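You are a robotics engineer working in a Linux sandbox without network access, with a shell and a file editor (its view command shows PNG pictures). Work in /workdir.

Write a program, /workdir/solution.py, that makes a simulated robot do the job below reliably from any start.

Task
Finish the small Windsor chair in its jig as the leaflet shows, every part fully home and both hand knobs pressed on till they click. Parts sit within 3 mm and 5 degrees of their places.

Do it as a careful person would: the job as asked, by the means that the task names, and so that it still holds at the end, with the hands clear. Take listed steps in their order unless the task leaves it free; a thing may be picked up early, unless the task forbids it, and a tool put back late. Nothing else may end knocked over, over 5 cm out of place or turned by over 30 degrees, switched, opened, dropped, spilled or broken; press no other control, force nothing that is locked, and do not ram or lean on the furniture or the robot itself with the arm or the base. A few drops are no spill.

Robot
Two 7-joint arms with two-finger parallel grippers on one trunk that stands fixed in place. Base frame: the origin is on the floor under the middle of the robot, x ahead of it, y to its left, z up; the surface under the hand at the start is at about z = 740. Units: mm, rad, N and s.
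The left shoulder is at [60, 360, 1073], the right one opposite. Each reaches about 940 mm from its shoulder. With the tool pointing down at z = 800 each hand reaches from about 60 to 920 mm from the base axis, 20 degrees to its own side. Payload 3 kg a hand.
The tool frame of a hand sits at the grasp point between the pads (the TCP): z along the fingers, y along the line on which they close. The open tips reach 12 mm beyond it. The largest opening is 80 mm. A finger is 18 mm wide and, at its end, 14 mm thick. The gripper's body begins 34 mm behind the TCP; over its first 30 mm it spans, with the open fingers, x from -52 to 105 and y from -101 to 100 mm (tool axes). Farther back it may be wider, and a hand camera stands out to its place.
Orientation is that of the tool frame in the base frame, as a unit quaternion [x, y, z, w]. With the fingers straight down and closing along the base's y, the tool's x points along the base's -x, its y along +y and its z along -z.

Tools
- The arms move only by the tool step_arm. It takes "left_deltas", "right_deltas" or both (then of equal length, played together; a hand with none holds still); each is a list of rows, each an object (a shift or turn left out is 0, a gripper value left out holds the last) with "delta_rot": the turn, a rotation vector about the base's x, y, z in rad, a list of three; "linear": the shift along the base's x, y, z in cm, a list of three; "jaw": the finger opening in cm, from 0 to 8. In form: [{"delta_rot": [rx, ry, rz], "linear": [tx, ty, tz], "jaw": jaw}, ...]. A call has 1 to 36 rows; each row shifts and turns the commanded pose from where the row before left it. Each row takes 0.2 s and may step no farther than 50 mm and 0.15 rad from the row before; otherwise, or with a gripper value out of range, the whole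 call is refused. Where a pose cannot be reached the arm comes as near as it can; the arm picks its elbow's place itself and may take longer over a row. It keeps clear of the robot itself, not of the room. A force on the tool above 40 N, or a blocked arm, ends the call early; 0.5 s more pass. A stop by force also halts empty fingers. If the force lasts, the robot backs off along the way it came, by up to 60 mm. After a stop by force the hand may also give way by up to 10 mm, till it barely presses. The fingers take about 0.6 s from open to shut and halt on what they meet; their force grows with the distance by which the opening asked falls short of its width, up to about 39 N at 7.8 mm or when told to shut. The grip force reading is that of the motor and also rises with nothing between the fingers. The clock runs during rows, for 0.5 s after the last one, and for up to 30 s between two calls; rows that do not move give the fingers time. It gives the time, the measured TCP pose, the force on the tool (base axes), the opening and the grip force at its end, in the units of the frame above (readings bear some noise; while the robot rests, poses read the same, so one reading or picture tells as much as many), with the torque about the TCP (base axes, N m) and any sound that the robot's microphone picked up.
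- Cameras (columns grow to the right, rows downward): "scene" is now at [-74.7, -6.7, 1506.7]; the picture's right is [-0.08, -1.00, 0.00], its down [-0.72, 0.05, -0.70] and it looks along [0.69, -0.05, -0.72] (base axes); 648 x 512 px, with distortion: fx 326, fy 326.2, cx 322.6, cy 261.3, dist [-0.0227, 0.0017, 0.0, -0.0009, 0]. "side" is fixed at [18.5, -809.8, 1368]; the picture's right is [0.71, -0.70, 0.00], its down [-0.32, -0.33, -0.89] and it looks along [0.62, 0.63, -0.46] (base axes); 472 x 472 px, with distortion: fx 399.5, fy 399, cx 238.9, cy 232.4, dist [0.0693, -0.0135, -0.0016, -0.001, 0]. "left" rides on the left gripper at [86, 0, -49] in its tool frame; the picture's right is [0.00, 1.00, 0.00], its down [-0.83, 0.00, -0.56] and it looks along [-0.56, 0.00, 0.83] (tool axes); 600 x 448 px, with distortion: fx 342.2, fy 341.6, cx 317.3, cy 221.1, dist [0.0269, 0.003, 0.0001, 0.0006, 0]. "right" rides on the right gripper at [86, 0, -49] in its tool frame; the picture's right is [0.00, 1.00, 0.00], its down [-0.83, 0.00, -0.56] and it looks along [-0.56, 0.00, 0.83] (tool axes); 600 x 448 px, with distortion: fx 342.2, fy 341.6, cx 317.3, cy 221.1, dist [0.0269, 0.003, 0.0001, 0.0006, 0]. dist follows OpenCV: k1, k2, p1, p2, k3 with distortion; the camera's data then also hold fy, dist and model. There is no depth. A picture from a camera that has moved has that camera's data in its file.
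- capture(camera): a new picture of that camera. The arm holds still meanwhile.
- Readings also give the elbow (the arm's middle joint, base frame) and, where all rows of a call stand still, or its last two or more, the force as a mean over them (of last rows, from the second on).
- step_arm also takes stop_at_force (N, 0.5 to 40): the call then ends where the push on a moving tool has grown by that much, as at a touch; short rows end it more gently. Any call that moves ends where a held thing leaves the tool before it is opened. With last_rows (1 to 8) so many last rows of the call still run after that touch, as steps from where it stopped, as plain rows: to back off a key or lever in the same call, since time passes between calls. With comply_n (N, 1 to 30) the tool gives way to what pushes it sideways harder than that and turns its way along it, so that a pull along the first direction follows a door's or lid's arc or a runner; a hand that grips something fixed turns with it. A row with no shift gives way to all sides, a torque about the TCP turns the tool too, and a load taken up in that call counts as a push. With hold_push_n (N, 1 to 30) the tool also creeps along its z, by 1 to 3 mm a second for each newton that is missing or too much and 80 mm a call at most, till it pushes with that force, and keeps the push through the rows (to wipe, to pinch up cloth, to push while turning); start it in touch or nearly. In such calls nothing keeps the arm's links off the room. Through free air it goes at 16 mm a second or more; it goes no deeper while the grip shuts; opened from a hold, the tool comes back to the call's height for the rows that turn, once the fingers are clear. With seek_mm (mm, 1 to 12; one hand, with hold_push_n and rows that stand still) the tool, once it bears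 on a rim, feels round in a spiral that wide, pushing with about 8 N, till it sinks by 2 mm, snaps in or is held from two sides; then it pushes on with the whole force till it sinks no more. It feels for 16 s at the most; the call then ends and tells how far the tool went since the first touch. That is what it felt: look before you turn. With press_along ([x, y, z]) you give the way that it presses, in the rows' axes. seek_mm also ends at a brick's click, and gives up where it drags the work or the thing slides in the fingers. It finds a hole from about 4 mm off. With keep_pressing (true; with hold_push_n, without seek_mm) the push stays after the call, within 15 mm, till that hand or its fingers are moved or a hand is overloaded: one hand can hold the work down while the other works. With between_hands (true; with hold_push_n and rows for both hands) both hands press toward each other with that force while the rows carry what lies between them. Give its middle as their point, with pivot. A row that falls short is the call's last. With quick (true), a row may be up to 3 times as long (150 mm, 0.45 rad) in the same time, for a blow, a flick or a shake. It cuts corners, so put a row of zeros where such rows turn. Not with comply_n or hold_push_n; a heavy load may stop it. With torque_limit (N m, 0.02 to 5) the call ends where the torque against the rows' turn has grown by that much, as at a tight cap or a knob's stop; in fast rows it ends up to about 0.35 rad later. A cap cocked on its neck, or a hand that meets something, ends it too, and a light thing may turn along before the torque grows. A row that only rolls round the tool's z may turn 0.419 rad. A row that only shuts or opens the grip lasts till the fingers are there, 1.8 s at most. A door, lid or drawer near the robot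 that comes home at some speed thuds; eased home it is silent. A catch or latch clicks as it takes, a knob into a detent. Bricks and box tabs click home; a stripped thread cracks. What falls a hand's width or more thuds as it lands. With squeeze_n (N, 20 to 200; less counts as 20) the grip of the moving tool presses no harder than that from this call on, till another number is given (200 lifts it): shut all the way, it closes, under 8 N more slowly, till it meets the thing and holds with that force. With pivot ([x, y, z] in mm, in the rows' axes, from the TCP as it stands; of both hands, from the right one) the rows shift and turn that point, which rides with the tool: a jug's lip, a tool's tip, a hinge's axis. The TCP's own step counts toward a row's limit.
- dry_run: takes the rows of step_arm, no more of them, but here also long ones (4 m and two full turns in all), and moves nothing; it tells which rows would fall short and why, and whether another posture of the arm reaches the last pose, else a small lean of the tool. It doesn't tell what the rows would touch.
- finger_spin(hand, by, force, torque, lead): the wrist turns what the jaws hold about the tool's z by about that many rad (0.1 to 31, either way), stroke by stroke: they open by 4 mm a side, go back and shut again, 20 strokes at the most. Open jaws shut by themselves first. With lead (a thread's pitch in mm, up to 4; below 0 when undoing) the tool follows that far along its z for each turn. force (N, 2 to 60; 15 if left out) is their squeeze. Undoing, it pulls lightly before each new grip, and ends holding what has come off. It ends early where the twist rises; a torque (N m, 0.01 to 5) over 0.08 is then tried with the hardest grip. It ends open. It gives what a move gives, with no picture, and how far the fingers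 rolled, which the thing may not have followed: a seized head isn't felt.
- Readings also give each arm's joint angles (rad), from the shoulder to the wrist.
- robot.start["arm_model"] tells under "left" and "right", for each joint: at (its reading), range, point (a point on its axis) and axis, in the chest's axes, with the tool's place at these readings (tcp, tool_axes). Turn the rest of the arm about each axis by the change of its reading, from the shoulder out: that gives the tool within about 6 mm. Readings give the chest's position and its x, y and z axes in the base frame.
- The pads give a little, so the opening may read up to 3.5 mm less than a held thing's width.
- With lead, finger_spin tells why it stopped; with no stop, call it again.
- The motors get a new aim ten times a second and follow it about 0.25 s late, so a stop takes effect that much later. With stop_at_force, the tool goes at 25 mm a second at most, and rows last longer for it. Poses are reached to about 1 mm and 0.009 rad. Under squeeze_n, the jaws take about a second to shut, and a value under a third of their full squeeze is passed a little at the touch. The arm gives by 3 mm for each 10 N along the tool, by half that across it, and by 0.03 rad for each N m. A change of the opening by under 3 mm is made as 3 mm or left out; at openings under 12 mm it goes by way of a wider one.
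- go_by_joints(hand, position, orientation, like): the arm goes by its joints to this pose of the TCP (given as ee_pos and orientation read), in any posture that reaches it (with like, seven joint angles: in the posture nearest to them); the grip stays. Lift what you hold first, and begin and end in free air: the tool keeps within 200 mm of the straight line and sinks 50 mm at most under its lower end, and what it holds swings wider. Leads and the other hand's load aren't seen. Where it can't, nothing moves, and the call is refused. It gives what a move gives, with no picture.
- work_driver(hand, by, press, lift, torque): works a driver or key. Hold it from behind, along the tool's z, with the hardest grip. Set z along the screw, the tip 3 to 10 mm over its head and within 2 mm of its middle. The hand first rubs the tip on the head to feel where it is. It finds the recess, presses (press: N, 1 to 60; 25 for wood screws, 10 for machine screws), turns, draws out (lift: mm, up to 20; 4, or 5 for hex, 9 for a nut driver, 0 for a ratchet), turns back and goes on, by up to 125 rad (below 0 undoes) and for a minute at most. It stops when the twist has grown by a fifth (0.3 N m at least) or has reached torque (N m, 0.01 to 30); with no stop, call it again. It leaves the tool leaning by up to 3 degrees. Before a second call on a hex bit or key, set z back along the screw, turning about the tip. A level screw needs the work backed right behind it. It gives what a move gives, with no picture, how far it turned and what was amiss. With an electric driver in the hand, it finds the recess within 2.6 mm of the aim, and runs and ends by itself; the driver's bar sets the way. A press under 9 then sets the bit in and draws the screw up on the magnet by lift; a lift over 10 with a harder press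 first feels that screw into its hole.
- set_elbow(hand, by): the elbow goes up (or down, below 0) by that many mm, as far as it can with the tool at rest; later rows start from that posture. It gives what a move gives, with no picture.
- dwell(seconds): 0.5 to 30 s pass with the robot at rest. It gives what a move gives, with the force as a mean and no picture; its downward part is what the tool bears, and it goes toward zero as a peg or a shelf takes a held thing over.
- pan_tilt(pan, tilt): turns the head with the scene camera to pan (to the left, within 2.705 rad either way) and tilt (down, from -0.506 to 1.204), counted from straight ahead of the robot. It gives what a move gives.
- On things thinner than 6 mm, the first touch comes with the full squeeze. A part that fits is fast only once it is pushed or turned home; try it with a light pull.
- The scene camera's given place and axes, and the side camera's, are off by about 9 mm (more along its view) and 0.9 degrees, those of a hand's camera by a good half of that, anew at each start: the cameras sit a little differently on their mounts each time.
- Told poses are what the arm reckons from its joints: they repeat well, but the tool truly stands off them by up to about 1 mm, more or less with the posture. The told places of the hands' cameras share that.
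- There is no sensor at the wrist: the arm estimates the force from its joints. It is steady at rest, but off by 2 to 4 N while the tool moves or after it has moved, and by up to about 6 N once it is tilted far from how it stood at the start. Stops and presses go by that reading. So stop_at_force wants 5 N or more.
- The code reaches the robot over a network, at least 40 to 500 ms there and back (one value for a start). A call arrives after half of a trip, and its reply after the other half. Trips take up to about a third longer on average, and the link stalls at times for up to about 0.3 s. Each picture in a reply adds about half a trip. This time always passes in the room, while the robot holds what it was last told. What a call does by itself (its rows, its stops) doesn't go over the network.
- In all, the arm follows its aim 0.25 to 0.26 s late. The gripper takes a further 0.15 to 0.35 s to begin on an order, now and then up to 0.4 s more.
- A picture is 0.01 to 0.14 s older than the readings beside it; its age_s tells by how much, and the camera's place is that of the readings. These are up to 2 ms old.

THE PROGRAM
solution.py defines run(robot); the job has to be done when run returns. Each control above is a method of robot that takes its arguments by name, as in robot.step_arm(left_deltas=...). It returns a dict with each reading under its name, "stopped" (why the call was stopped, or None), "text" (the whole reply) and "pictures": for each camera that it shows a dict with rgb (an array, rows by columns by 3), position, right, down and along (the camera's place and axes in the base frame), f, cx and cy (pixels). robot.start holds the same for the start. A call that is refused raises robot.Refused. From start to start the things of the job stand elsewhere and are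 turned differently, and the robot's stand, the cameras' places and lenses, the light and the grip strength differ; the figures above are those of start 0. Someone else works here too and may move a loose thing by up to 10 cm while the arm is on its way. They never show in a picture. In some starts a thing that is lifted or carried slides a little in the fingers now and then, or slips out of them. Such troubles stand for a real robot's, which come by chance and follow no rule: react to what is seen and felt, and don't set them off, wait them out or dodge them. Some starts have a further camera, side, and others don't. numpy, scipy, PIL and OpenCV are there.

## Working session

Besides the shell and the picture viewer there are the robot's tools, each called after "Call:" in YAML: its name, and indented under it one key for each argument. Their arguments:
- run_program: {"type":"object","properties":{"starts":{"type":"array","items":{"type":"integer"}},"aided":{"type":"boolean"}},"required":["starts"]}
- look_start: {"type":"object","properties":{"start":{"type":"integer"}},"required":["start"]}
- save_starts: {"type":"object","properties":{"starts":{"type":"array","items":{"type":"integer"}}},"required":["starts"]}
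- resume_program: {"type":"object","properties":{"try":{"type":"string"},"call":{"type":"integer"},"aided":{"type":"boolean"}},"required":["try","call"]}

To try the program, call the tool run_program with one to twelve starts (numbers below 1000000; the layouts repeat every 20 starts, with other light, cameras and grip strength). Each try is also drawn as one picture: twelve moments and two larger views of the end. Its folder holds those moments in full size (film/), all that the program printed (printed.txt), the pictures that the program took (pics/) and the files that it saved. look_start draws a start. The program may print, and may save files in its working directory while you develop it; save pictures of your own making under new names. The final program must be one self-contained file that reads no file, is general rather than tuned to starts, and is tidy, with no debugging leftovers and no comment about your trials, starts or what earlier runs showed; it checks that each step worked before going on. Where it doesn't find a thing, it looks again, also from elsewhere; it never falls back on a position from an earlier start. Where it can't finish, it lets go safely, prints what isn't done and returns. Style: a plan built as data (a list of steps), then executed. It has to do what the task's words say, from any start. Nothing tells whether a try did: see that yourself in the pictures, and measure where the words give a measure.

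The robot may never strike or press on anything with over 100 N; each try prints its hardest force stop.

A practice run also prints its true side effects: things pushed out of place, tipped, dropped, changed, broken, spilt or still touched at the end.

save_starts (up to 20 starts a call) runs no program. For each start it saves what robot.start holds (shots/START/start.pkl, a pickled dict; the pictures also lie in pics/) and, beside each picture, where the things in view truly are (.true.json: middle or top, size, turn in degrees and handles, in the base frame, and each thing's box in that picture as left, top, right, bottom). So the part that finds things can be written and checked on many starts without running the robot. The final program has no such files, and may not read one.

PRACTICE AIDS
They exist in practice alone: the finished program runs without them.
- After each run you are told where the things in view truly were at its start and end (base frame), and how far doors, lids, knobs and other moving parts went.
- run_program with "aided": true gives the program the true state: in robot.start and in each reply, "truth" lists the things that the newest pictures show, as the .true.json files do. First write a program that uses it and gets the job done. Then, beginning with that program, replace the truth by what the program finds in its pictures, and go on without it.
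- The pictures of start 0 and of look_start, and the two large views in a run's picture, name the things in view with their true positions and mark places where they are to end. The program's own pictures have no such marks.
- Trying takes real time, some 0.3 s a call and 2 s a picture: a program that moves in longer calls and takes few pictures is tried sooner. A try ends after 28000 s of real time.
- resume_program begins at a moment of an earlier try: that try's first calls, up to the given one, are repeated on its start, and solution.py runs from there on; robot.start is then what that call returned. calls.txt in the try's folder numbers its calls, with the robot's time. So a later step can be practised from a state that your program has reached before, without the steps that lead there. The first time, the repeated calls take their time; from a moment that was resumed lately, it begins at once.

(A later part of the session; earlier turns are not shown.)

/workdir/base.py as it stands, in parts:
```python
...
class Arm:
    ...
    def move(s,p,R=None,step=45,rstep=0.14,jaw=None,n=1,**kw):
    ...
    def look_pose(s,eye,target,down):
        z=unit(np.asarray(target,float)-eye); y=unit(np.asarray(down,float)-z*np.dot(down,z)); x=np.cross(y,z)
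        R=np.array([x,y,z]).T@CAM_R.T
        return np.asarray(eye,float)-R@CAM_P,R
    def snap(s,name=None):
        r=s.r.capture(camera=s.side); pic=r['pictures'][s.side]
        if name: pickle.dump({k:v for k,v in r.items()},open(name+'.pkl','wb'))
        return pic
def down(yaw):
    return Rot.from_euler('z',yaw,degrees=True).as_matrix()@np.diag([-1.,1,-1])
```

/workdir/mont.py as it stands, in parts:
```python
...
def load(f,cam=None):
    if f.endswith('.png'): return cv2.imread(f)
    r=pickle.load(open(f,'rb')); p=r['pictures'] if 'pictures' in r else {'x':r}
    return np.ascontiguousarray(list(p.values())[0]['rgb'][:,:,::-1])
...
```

View /workdir/v/a.png

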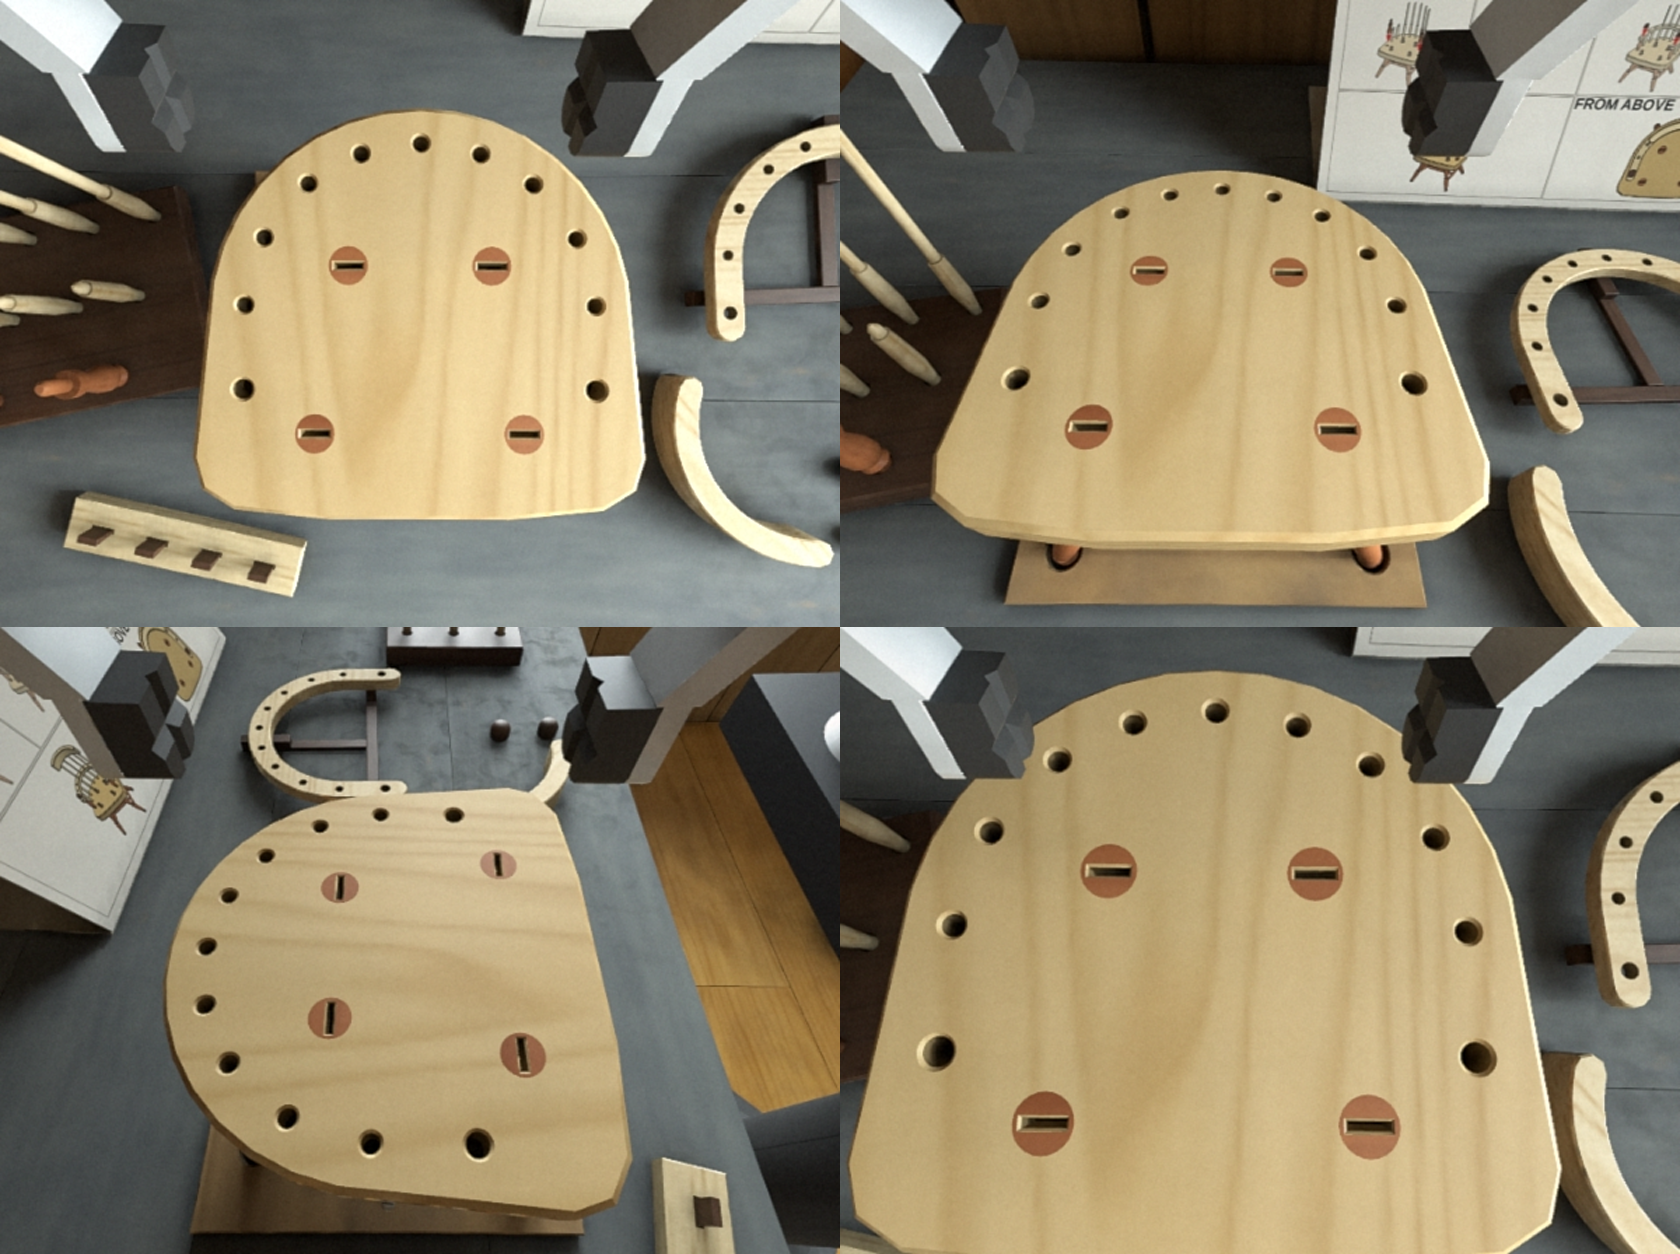

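View /workdir/v/b.png

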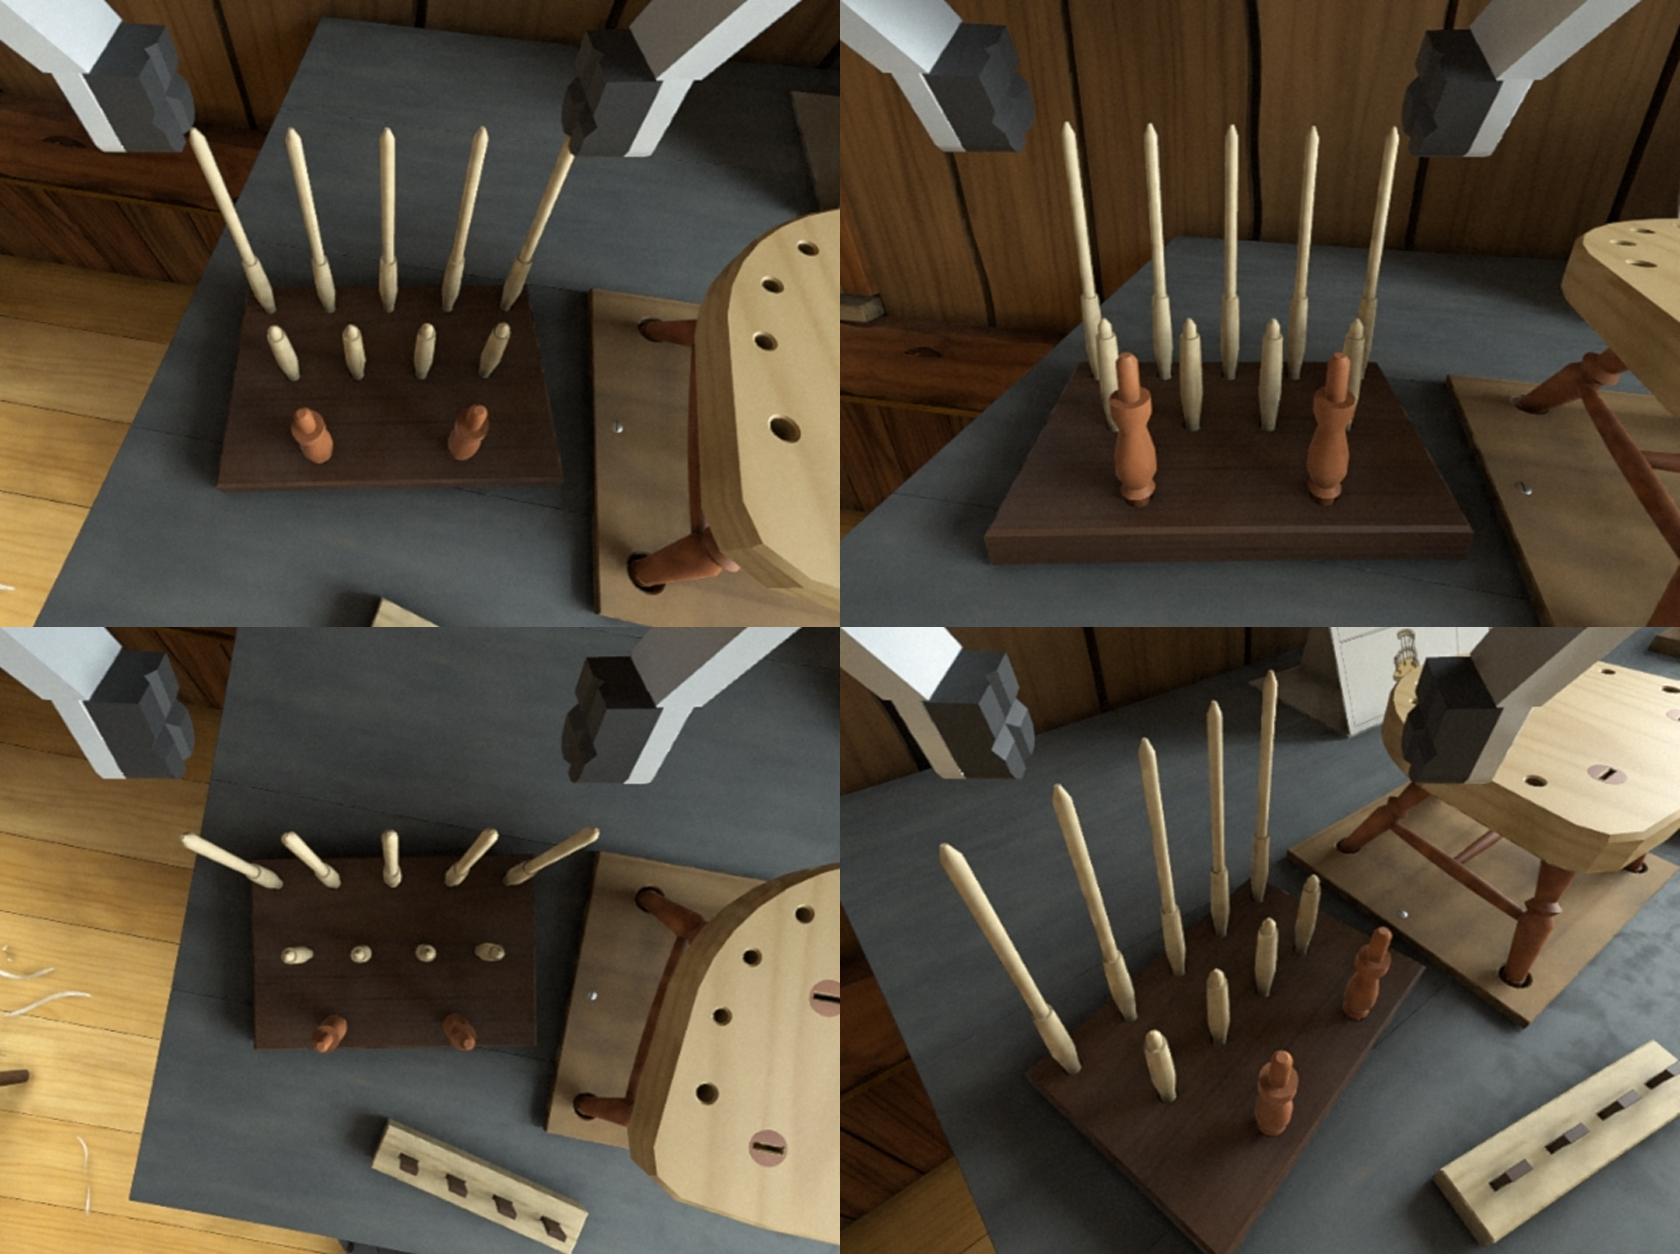

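View /workdir/v/c.png

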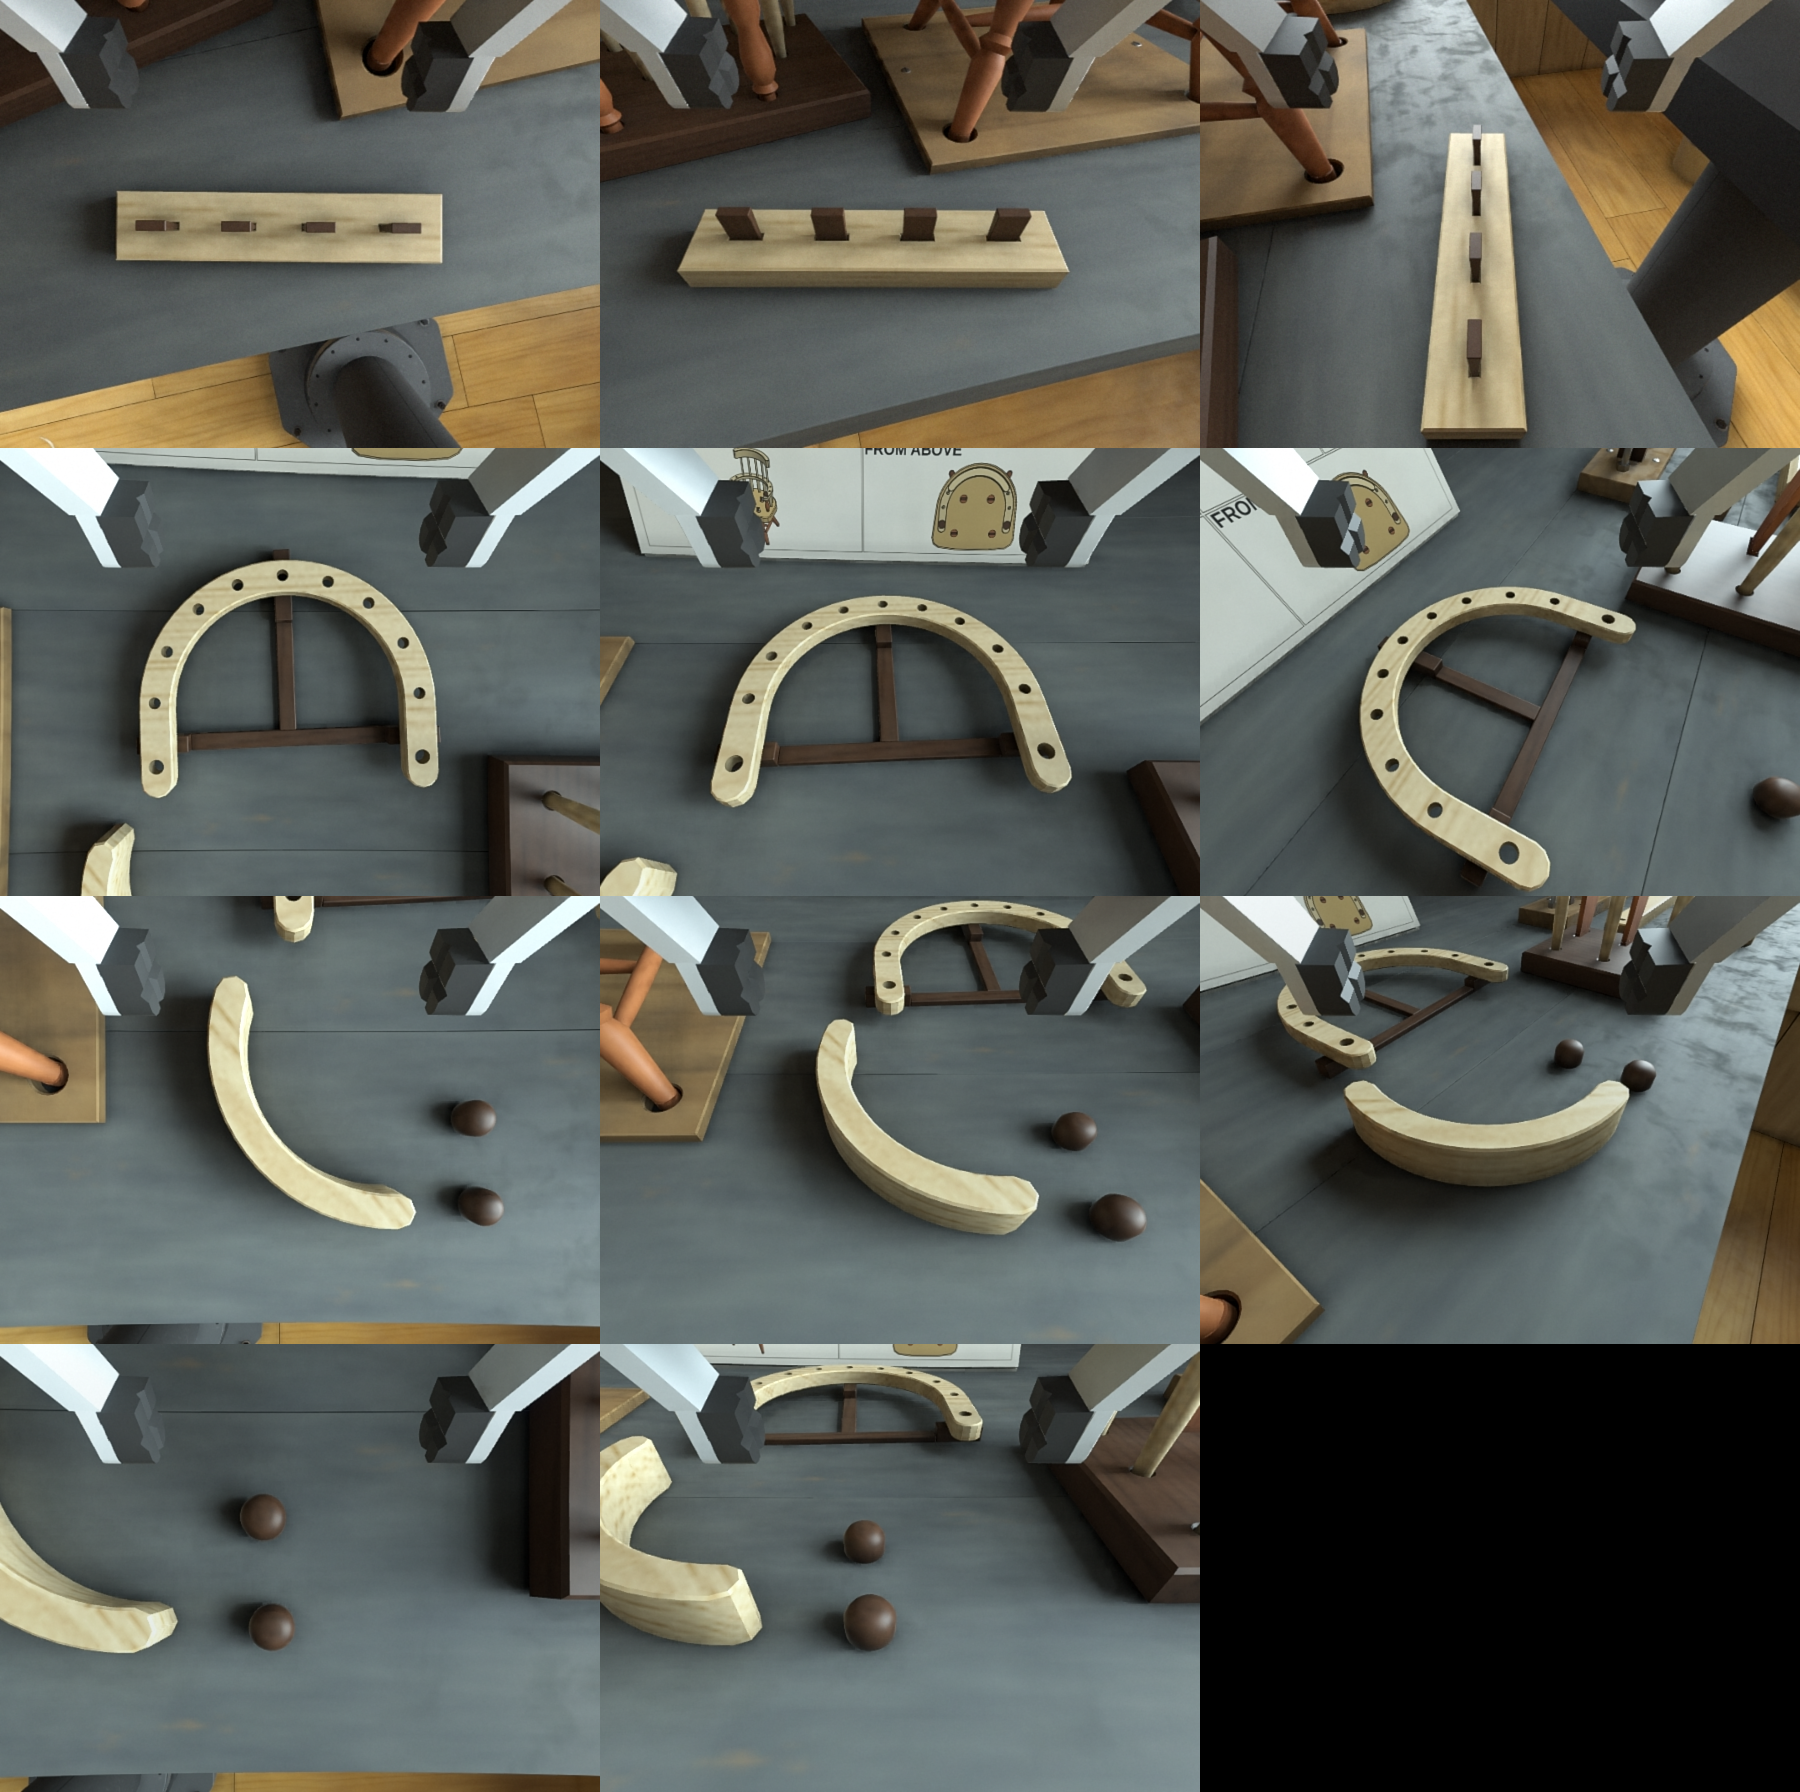

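```bash
cd /workdir; cat > vis.py <<'E'
import numpy as np, cv2, pickle
from scipy.spatial.transform import Rotation as Rot
from scipy.optimize import least_squares
from scipy import ndimage as ndi
class View:
    def __init__(s,pic,corr=np.zeros(6)):
        s.pic=pic; s.rgb=pic['rgb']
        s.p0=np.array(pic['position'],float); M=np.array([pic['right'],pic['down'],pic['along']],float).T
        u,_,vt=np.linalg.svd(M); s.R0=u@vt
        s.f=np.array([pic['f'],pic.get('fy',pic['f'])]); s.c=np.array([pic['cx'],pic['cy']]); s.d=np.array(pic.get('dist',[0]*5),float)
        s.K=np.array([[s.f[0],0,s.c[0]],[0,s.f[1],s.c[1]],[0,0,1]])
        s.set(corr)
    def set(s,corr):
        s.p=s.p0+s.R0@corr[:3]; s.R=s.R0@Rot.from_rotvec(corr[3:]).as_matrix(); return s
    def proj(s,P):
        q=(np.asarray(P,float)-s.p)@s.R
        x,y=q[...,0]/q[...,2],q[...,1]/q[...,2]; r2=x*x+y*y; k1,k2,p1,p2,k3=s.d
        g=1+r2*(k1+r2*(k2+r2*k3))
        return np.stack([x*g+2*p1*x*y+p2*(r2+2*x*x),y*g+p1*(r2+2*y*y)+2*p2*x*y],-1)*s.f+s.c
    def ray(s,uv):
        uv=np.asarray(uv,float); n=cv2.undistortPoints(uv.reshape(-1,1,2),s.K,s.d).reshape(uv.shape)
        return np.concatenate([n,np.ones(n.shape[:-1]+(1,))],-1)@s.R.T
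    def on(s,uv,z):
        d=s.ray(uv); return s.p+d*((z-s.p[2])/d[...,2:])
    def sample(s,P,img=None):
        uv=s.proj(P).astype(np.float32); img=s.rgb if img is None else img
        return cv2.remap(img,uv[...,0],uv[...,1],cv2.INTER_CUBIC)
def ld(f):
    r=pickle.load(open(f,'rb')); return list(r['pictures'].values())[0]
def ortho(v,o,ex,ey,xr,yr,res):
    a=np.arange(xr[0],xr[1],res); b=np.arange(yr[0],yr[1],res)
    P=np.asarray(o)+a[None,:,None]*np.asarray(ex)+b[:,None,None]*np.asarray(ey)
    return v.sample(P)
E
cat > ba0.py <<'E'
from vis import *
D='runs/004_start2/'
X=np.array([[604,-90,875],[603,-18,875],[518,-107,875],[518,-2,875.]])
def disc(v,c):
    f=v.rgb.astype(np.float32)+5
    red=np.log(f[...,0])-np.log(f[...,1])
    c=c.copy()
    for it in range(4):
        a=np.linspace(0,2*np.pi,72,endpoint=False); r=np.arange(3,17,0.1)
        P=c+r[None,:,None]*np.stack([np.cos(a),np.sin(a),0*a],-1)[:,None]
        g=v.sample(P,f[...,1]); g=ndi.gaussian_filter1d(g,4,axis=1,order=1)
        rd=ndi.gaussian_filter1d(v.sample(P,red),6,axis=1,order=1)
        k0=np.argmin(rd,1); m=np.abs(np.arange(len(r))[None]-k0[:,None])<10
        k=np.argmax(np.where(m,g,-9),1); E=P[np.arange(72),k]
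        s=least_squares(lambda q:np.linalg.norm(E[:,:2]-q[:2],axis=1)-q[2],[c[0],c[1],10],loss='cauchy',f_scale=0.2)
        c[:2]=s.x[:2]
    return v.proj(c),s.x[2],np.median(np.abs(s.fun))
obs={}
for h in 'lr':
    obs[h]=[]
    for i in range(8):
        v=View(ld(D+f'c{h}{i}.pkl')); o=[disc(v,x) for x in X]
        print(h,i,[np.round(a[1:],2).tolist() for a in o])
        obs[h].append((v,np.array([a[0] for a in o])))
out={}
for h in 'lr':
    def res(q): return np.concatenate([(v.set(q[:6]).proj(q[6:].reshape(4,3))-o).ravel() for v,o in obs[h]])
    s=least_squares(res,np.r_[np.zeros(6),X.ravel()],x_scale=np.r_[[1]*3,[.005]*3,[1]*12])
    print(h,np.round(s.x[:6],4),'\n',np.round(s.x[6:].reshape(4,3),2),'\n',np.round(s.fun.reshape(8,8),2)); out[h]=s.x
pickle.dump((out,obs),open('ba0.pkl','wb'))
E
python3 ba0.py
```

```text
l 0 [[9.56, 0.05], [7.63, 2.04], [11.74, 2.01], [13.01, 2.51]]
l 1 [[9.65, 0.04], [12.53, 2.39], [9.45, 3.3], [10.03, 2.98]]
l 2 [[9.71, 0.09], [9.7, 0.09], [12.04, 1.84], [9.9, 3.57]]
l 3 [[9.72, 0.1], [9.64, 0.05], [9.7, 0.1], [9.61, 0.01]]
l 4 [[9.58, 0.03], [9.54, 0.04], [11.32, 1.66], [9.52, 0.04]]
l 5 [[9.72, 0.08], [9.64, 0.05], [9.7, 0.09], [9.65, 0.05]]
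l 6 [[9.63, 0.06], [9.66, 0.06], [6.98, 2.04], [9.64, 4.01]]
l 7 [[9.54, 0.04], [9.93, 2.29], [11.98, 2.18], [9.89, 2.77]]
r 0 [[9.42, 0.03], [9.43, 0.07], [9.44, 0.06], [9.44, 0.05]]
r 1 [[9.44, 0.06], [9.45, 0.05], [9.45, 0.05], [9.45, 0.05]]
r 2 [[9.4, 0.01], [9.41, 0.02], [11.63, 1.71], [9.43, 0.05]]
r 3 [[9.43, 0.07], [9.38, 0.03], [10.3, 2.31], [8.25, 1.97]]
r 4 [[9.41, 0.01], [9.4, 0.0], [9.45, 2.65], [9.41, 0.02]]
r 5 [[9.44, 0.06], [9.41, 0.08], [11.49, 2.11], [8.98, 1.81]]
r 6 [[9.43, 0.07], [9.45, 0.05], [9.47, 0.06], [9.44, 0.06]]
r 7 [[9.3, 0.01], [9.31, 0.01], [9.34, 0.04], [9.35, 0.05]]
l [  0.8468   6.3136 -10.951    0.0212  -0.013   -0.1352] 
 [[ 611.01  -81.84  880.21]
 [ 600.43  -12.61  872.61]
 [ 522.66 -117.28  876.09]
 [ 510.14  -10.94  874.71]] 
 [[-1.33 -4.99 -0.1   0.91 -1.82  0.62  6.06  3.02]
 [-0.6   1.24 -7.06  7.27 -0.22 -5.67  2.42  0.66]
 [ 1.23  1.37 -5.8  -2.26  7.1   2.53  4.81 -4.28]
 [ 1.64 -0.03 -4.03 -1.95 -3.61  1.77 -4.29  4.36]
 [ 1.08 -6.16 -3.64  0.34  3.83 -5.3  -5.99  6.11]
 [ 0.3  -2.17  0.33 -3.26  2.52  4.95  6.45  1.52]
 [-2.95  0.5  -2.87 -7.33  3.02  0.3   1.29  0.95]
 [-3.37 -2.91  8.64  5.06 -2.99  0.35 -0.74  3.34]]
r [ 6.73990e+00  3.35500e-01 -2.37566e+01  1.80000e-03 -2.52000e-02
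 -2.60000e-02] 
 [[ 610.08  -91.33  874.5 ]
 [ 608.53  -13.21  872.9 ]
 [ 514.05 -114.61  871.85]
 [ 515.47    0.9   875.52]] 
 [[ 0.75  2.16  1.87  2.71 -2.9  -5.24  1.57 -1.44]
 [ 2.23  1.72  2.92  1.58 -5.22 -8.38  1.24 -0.6 ]
 [ 1.43 -0.1   2.36  0.1  -3.53  8.12  5.44 -0.47]
 [ 2.1  -1.65  3.01 -1.4  -3.71  3.18 -7.99  3.54]
 [ 2.37 -0.91  2.14 -1.58 -9.42  6.82  5.25 -1.27]
 [ 4.27 -1.18  4.54 -1.63 -0.24 -3.06 -2.73 -4.98]
 [ 3.35  3.07  3.74  2.26 -4.36 -0.92 -1.01  2.13]
 [ 1.7   0.67 -1.06  1.07 -2.87 -5.01 -3.05  0.47]]
```

```bash
cd /workdir; python3 - <<'E'
import re
s=open('ba0.py').read()
s=s.replace("    c=c.copy()\n","""    c=c.copy()
    g=np.arange(-22,22,.5); P=c+np.stack(np.broadcast_arrays(g[None],g[:,None],0),-1)
    r=cv2.GaussianBlur(np.clip(v.sample(P,red),0,.6),(0,0),10); c=P[np.unravel_index(r.argmax(),r.shape)].copy()
""")
open('ba0.py','w').write(s)
E
python3 ba0.py
```

```text
l 0 [[9.56, 0.05], [9.58, 0.07], [9.54, 0.06], [9.54, 0.06]]
l 1 [[9.66, 0.05], [9.71, 0.08], [9.62, 0.03], [9.67, 0.07]]
l 2 [[9.7, 0.09], [9.7, 0.1], [9.66, 0.06], [9.6, 0.01]]
l 3 [[9.72, 0.09], [9.65, 0.06], [9.71, 0.1], [9.61, 0.01]]
l 4 [[9.58, 0.03], [9.53, 0.04], [9.57, 0.06], [9.52, 0.02]]
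l 5 [[9.72, 0.08], [9.64, 0.04], [9.69, 0.09], [9.64, 0.06]]
l 6 [[9.63, 0.07], [9.66, 0.06], [9.61, 0.05], [9.69, 0.09]]
l 7 [[9.54, 0.04], [9.6, 0.01], [9.51, 0.02], [9.54, 0.04]]
r 0 [[9.42, 0.03], [9.43, 0.07], [9.43, 0.04], [9.44, 0.05]]
r 1 [[9.44, 0.06], [9.45, 0.05], [9.45, 0.05], [9.46, 0.05]]
r 2 [[9.4, 0.01], [9.41, 0.02], [9.44, 0.06], [9.43, 0.06]]
r 3 [[9.43, 0.07], [9.38, 0.02], [9.43, 0.03], [9.42, 0.08]]
r 4 [[9.41, 0.01], [9.4, 0.0], [9.48, 0.05], [9.42, 0.02]]
r 5 [[9.44, 0.06], [9.41, 0.09], [9.45, 0.05], [9.39, 0.09]]
r 6 [[9.43, 0.07], [9.45, 0.05], [9.46, 0.06], [9.43, 0.06]]
r 7 [[9.3, 0.01], [9.31, 0.01], [9.34, 0.04], [9.35, 0.05]]
l [-3.8816e+00 -3.7950e-01 -4.0096e+00  7.5000e-03 -1.5000e-03 -6.7000e-03] 
 [[ 604.72  -85.6   874.74]
 [ 604.75  -13.45  874.96]
 [ 520.55 -101.59  874.59]
 [ 520.63    2.65  874.99]] 
 [[-0.37  0.03 -0.26 -0.08 -0.29 -0.03 -0.28 -0.09]
 [ 0.06  0.11  0.08  0.18  0.12  0.04  0.12  0.09]
 [ 0.06  0.23  0.05  0.26  0.04  0.15  0.17  0.25]
 [-0.18 -0.19 -0.15 -0.3  -0.16 -0.16 -0.23 -0.33]
 [ 0.13 -0.02  0.05  0.    0.13  0.13 -0.02 -0.03]
 [ 0.09 -0.17  0.09 -0.13  0.05 -0.07 -0.06  0.06]
 [ 0.4  -0.01  0.36  0.12  0.37 -0.07  0.26 -0.03]
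 [-0.09 -0.11 -0.22 -0.11 -0.01  0.11 -0.23  0.13]]
r [ 4.6433e+00 -2.4260e-01 -7.4630e+00 -4.8000e-03 -7.5000e-03  1.4100e-02] 
 [[ 606.04  -88.23  874.48]
 [ 607.18  -15.93  874.54]
 [ 521.45 -102.95  874.55]
 [ 523.11    1.38  874.67]] 
 [[-0.52  0.07 -0.34  0.17 -0.43 -0.21 -0.16 -0.18]
 [ 0.26  0.2   0.2  -0.01  0.27  0.27  0.14  0.2 ]
 [ 0.02 -0.01  0.05 -0.12  0.11 -0.05 -0.08 -0.1 ]
 [ 0.08 -0.28  0.1  -0.12  0.11 -0.35  0.2  -0.33]
 [-0.33  0.21 -0.35  0.06 -0.32  0.21 -0.42  0.08]
 [ 0.15  0.25  0.25  0.3   0.06  0.14  0.31  0.26]
 [ 0.08 -0.16  0.11 -0.11  0.   -0.    0.18 -0.06]
 [ 0.08 -0.13  0.02  0.01  0.11 -0.09  0.09 -0.07]]
```

```bash
cd /workdir; cat > m1.py <<'E'
from vis import *
out,obs=pickle.load(open('ba0.pkl','rb'))
# seat frame: x toward the back, y left, origin between discs
M=np.array([[42,-36,0],[42,36,0],[-42,-52,0],[-42,52,0.]])
ims=[]
for h in 'lr':
  for v,o in obs[h]:
    ok,rv,tv=cv2.solvePnP(M,o,v.K,v.d,flags=cv2.SOLVEPNP_IPPE); rv,tv=cv2.solvePnPRefineLM(M,o,v.K,v.d,rv,tv)
    R=cv2.Rodrigues(rv)[0]; v.R=R.T; v.p=(-R.T@tv).ravel()
    print(np.round(np.abs(v.proj(M)-o).max(),3),end=' ')
    ims.append(ortho(v,[0,0,0],[0,-1,0],[-1,0,0],(-120,120),(-135,100),0.2).astype(float))
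A=np.median(ims,0).astype(np.uint8)
cv2.imwrite('v/a.png',A[:,:,::-1])
H=np.array([[-20,88],[22,87],[55,78],[82,56],[98,30],[103,0]],float); H=np.vstack([H,H[:-1][::-1]*[1,-1]])
g=cv2.GaussianBlur(A.astype(np.float32).mean(2),(0,0),1)
S=np.mean([np.hypot(cv2.Sobel(cv2.GaussianBlur(i.mean(2),(0,0),1),cv2.CV_64F,1,0),cv2.Sobel(cv2.GaussianBlur(i.mean(2),(0,0),1),cv2.CV_64F,0,1)) for i in ims],0)
print()
for x,y in H:
    u,w=int((120-y)*5),int((135-x)*5)
    sub=g[w-50:w+50,u-50:u+50]; wt=np.clip(np.median(sub)*0.85-sub,0,30); yy,xx=np.mgrid[-50:50,-50:50]
    print(np.round([135-(w+(wt*yy).sum()/wt.sum())/5,120-(u+(wt*xx).sum()/wt.sum())/5, np.sqrt((wt>15).sum()/np.pi)/5],2))
E
python3 m1.py
```

```text
0.038 0.024 0.037 0.033 0.011 0.021 0.014 0.007 0.03 0.028 0.025 0.033 0.01 0.014 0.041 0.008 
[-20.18  86.61   5.26]
[21.82 86.54  4.33]
[55.48 77.26  4.33]
[82.85 55.44  4.36]
[98.08 29.1   4.42]
[103.35  -0.89   4.48]
[ 98.02 -30.8    4.53]
[ 82.8  -57.18   4.6 ]
[ 55.53 -78.97   4.7 ]
[ 21.82 -88.32   4.72]
[-20.16 -88.48   5.79]
```

View /workdir/v/a.png

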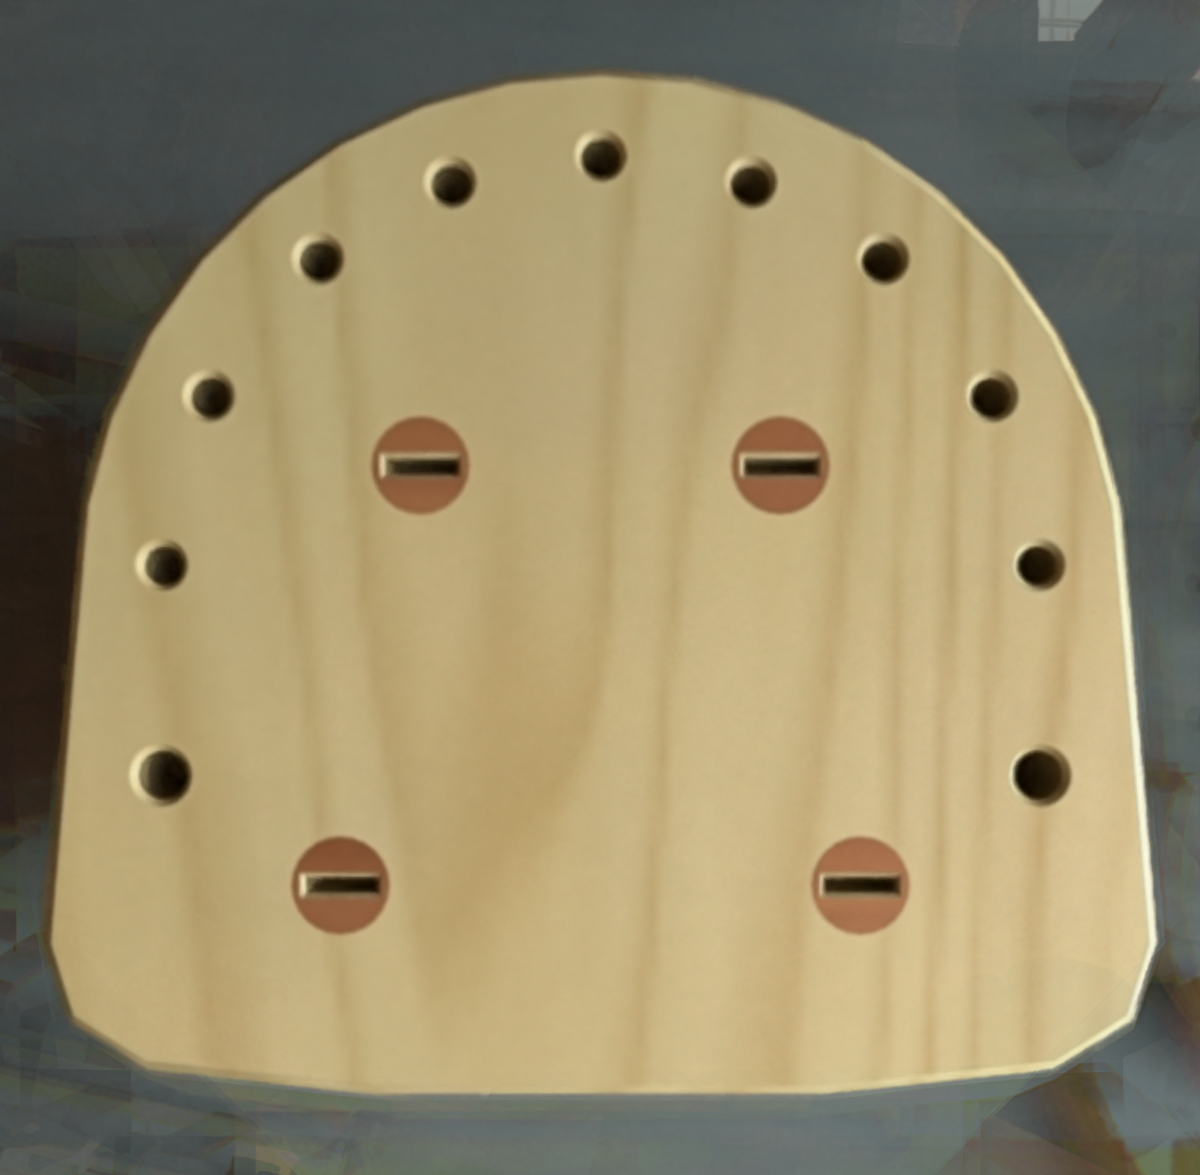

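```bash
cd /workdir; cat > m2.py <<'E'
from vis import *
out,obs=pickle.load(open('ba0.pkl','rb'))
D='runs/004_start2/'
def grid(im,x0,z1,res,step=10):
    im=np.ascontiguousarray(im)
    for z in range(int(np.ceil((z1-im.shape[0]*res)/step))*step,int(z1),step):
        r=int((z1-z)/res); cv2.line(im,(0,r),(14,r),(0,255,0),1); cv2.putText(im,str(z),(15,r+4),0,.35,(0,255,0))
    for x in range(-20,21,2):
        c=int((x-x0)/res); cv2.line(im,(c,0),(c,12 if x%10==0 else 5),(0,255,0),1)
    return im
v=View(ld(D+'rack1.pkl'),out['l'][:6]); ims=[]
for P in [(636,227),(587,194),(538,161)]:
    d=np.array([P[0],P[1],0])-v.p; d[2]=0; d/=np.linalg.norm(d); e=np.array([d[1],-d[0],0])
    ims.append(grid(ortho(v,[P[0],P[1],0],e,[0,0,-1],(-20,20),(-930,-740),0.16),-20,930,.16))
v=View(ld(D+'wedge1.pkl'),out['l'][:6]);P=(416,135); a=np.radians(-103)
w=grid(ortho(v,[P[0],P[1],0],[np.cos(a),np.sin(a),0],[0,0,-1],(-20,20),(-790,-735),0.16),-20,790,.16)
v=View(ld(D+'wedge2.pkl'),out['l'][:6]);P=(424,174); a=np.radians(-193)
w2=grid(ortho(v,[P[0],P[1],0],[np.cos(a),np.sin(a),0],[0,0,-1],(-20,20),(-790,-735),0.16),-20,790,.16)
col=np.vstack([w,w2]); col=np.vstack([col,np.zeros((ims[0].shape[0]-col.shape[0],col.shape[1],3),np.uint8)])
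im=ld(D+'wedge2.pkl')['rgb'][::-1,::-1]; f=np.vstack([cv2.resize(im[10:125,60:160],None,fx=5,fy=5,interpolation=cv2.INTER_CUBIC),cv2.resize(im[10:125,390:490],None,fx=5,fy=5,interpolation=cv2.INTER_CUBIC)])
f=(255*(f/255.)**.6).astype(np.uint8)
f=np.vstack([f,np.zeros((ims[0].shape[0]-f.shape[0],f.shape[1],3),np.uint8)])
cv2.imwrite('v/a.png',np.hstack(ims+[col,f])[:,:,::-1])
v=View(ld(D+'rail0.pkl'),out['r'][:6]); a=np.radians(2)
A=ortho(v,[645,-367,764],[np.sin(a),-np.cos(a),0],[-np.cos(a),-np.sin(a),0],(-110,110),(-90,90),0.25)
v=View(ld(D+'crest0.pkl'),out['r'][:6]); a=np.radians(127)
B=ortho(v,[462,-278,770],[np.sin(a),-np.cos(a),0],[-np.cos(a),-np.sin(a),0],(-110,110),(-45,45),0.25)
cv2.imwrite('v/b.png',np.vstack([A,B])[:,:,::-1])
E
python3 m2.py
```

```text
(no output)
```

View /workdir/v/a.png

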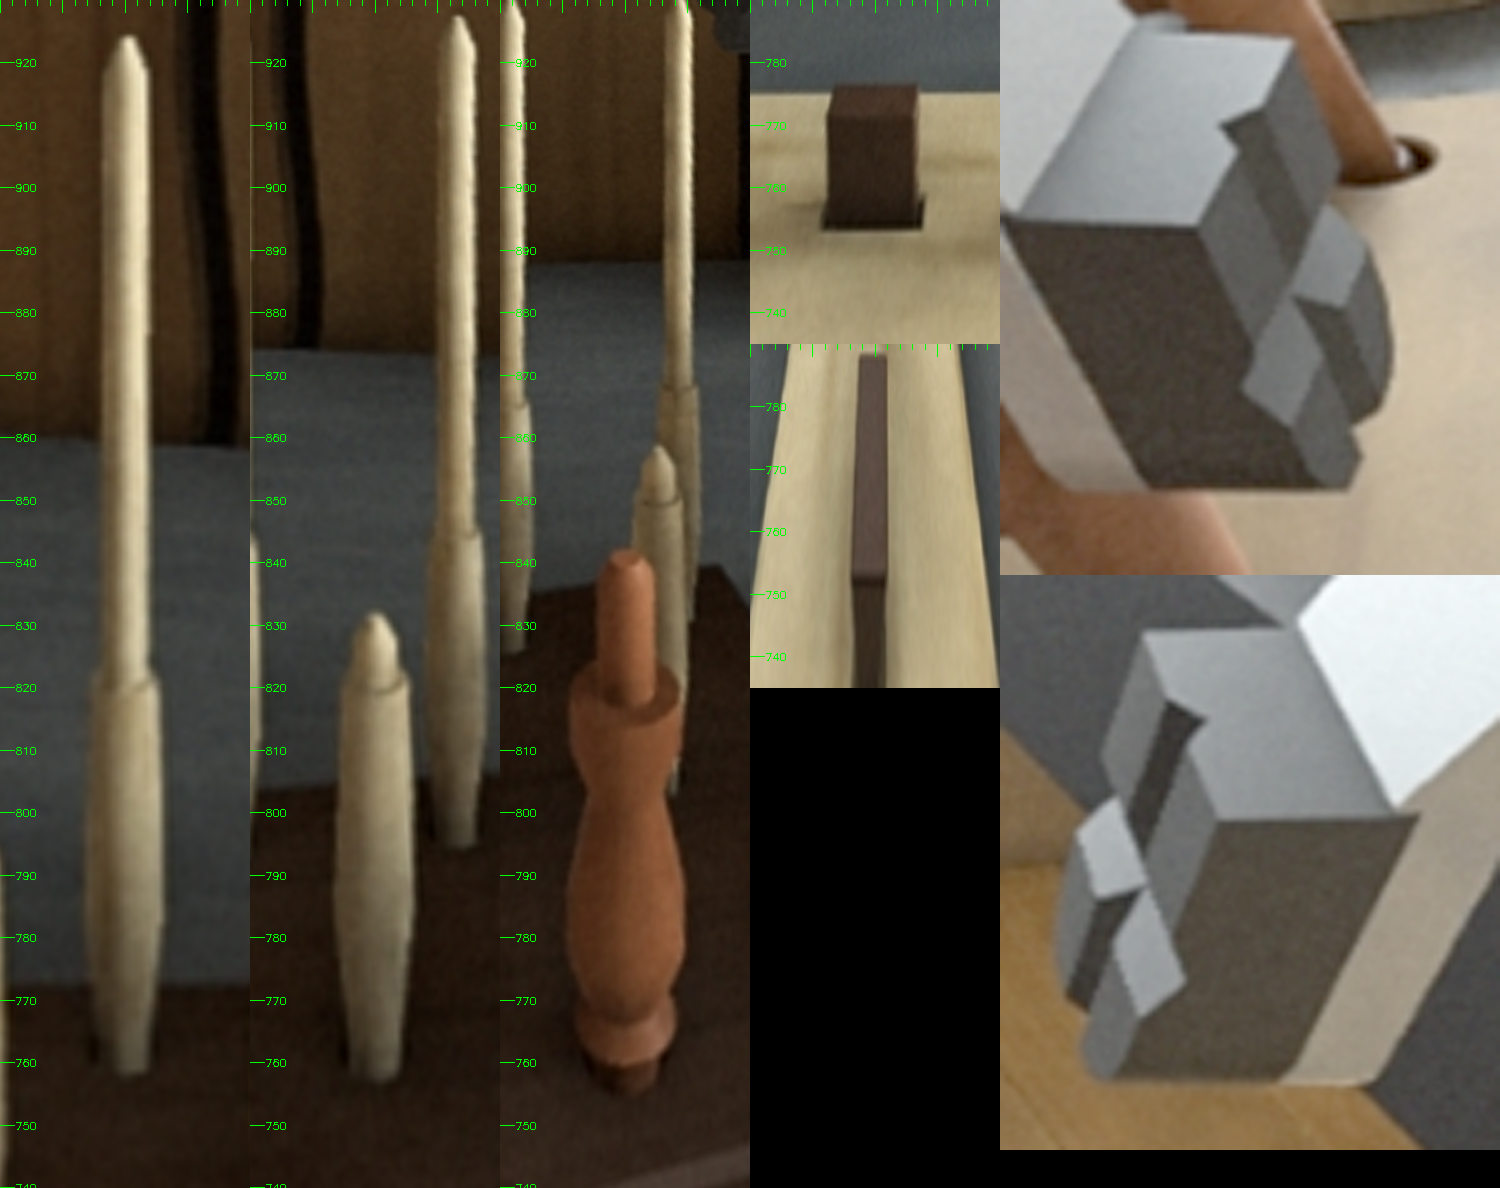

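View /workdir/v/b.png

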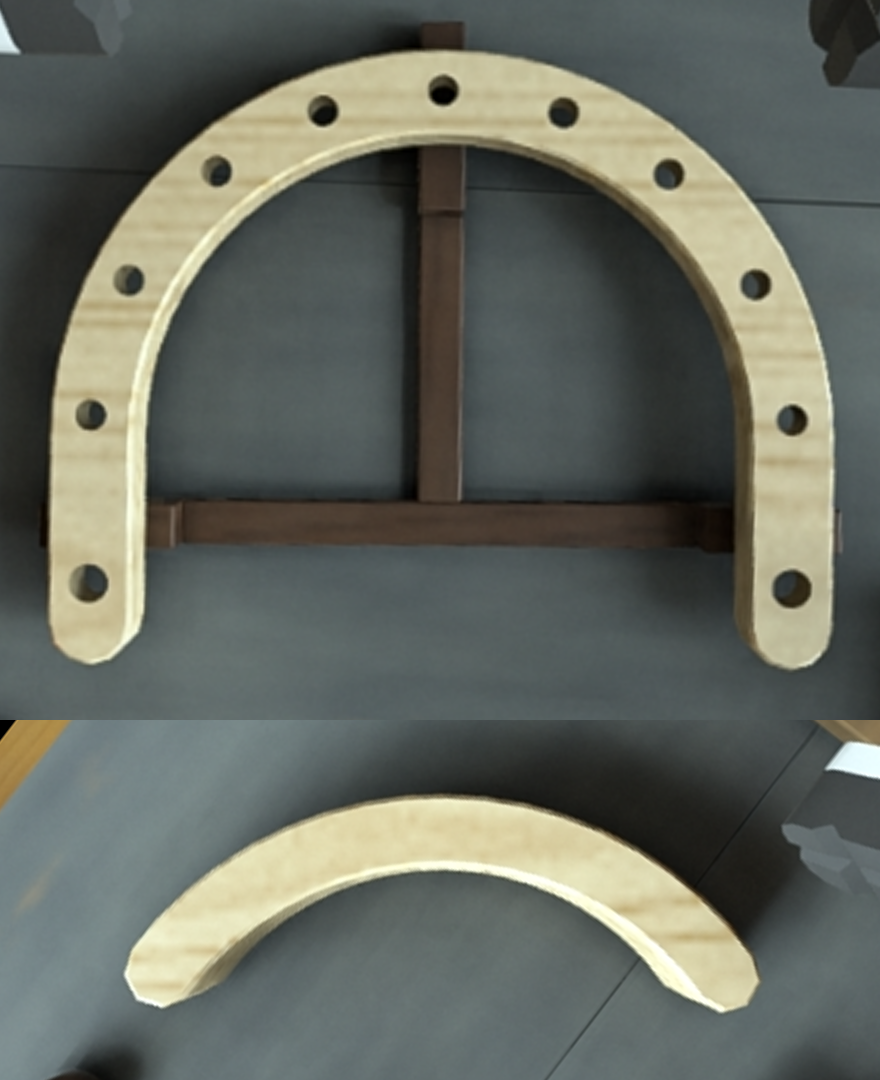

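```bash
cd /workdir; cat base.py > solution.py; cat >> solution.py <<'E'
def run(robot):
    L=Arm(robot,'left'); R=Arm(robot,'right')
    L.move([520,120,1080])
    p,M=R.look_pose(np.array([520,-280,1200.]),[520,120,1150],[0,0,1])
    R.move([500,-400,1150],down(90)); R.move(p,M); R.snap('h0')
    L.move([520,120,1080],down(-90)); R.snap('h1')
    L.move([520,120,1080],down(-180)); R.snap('h2')
    L.move([520,120,1080],down(-90),jaw=10); L.move([520,120,1080],down(0)); L.move([520,120,1080],down(90)); R.snap('h3')
    print(robot.dry_run(left_deltas=[{'linear':[0,0,-20],'delta_rot':[0,0,1.0]}]))
E
```

```text
(no output)
```

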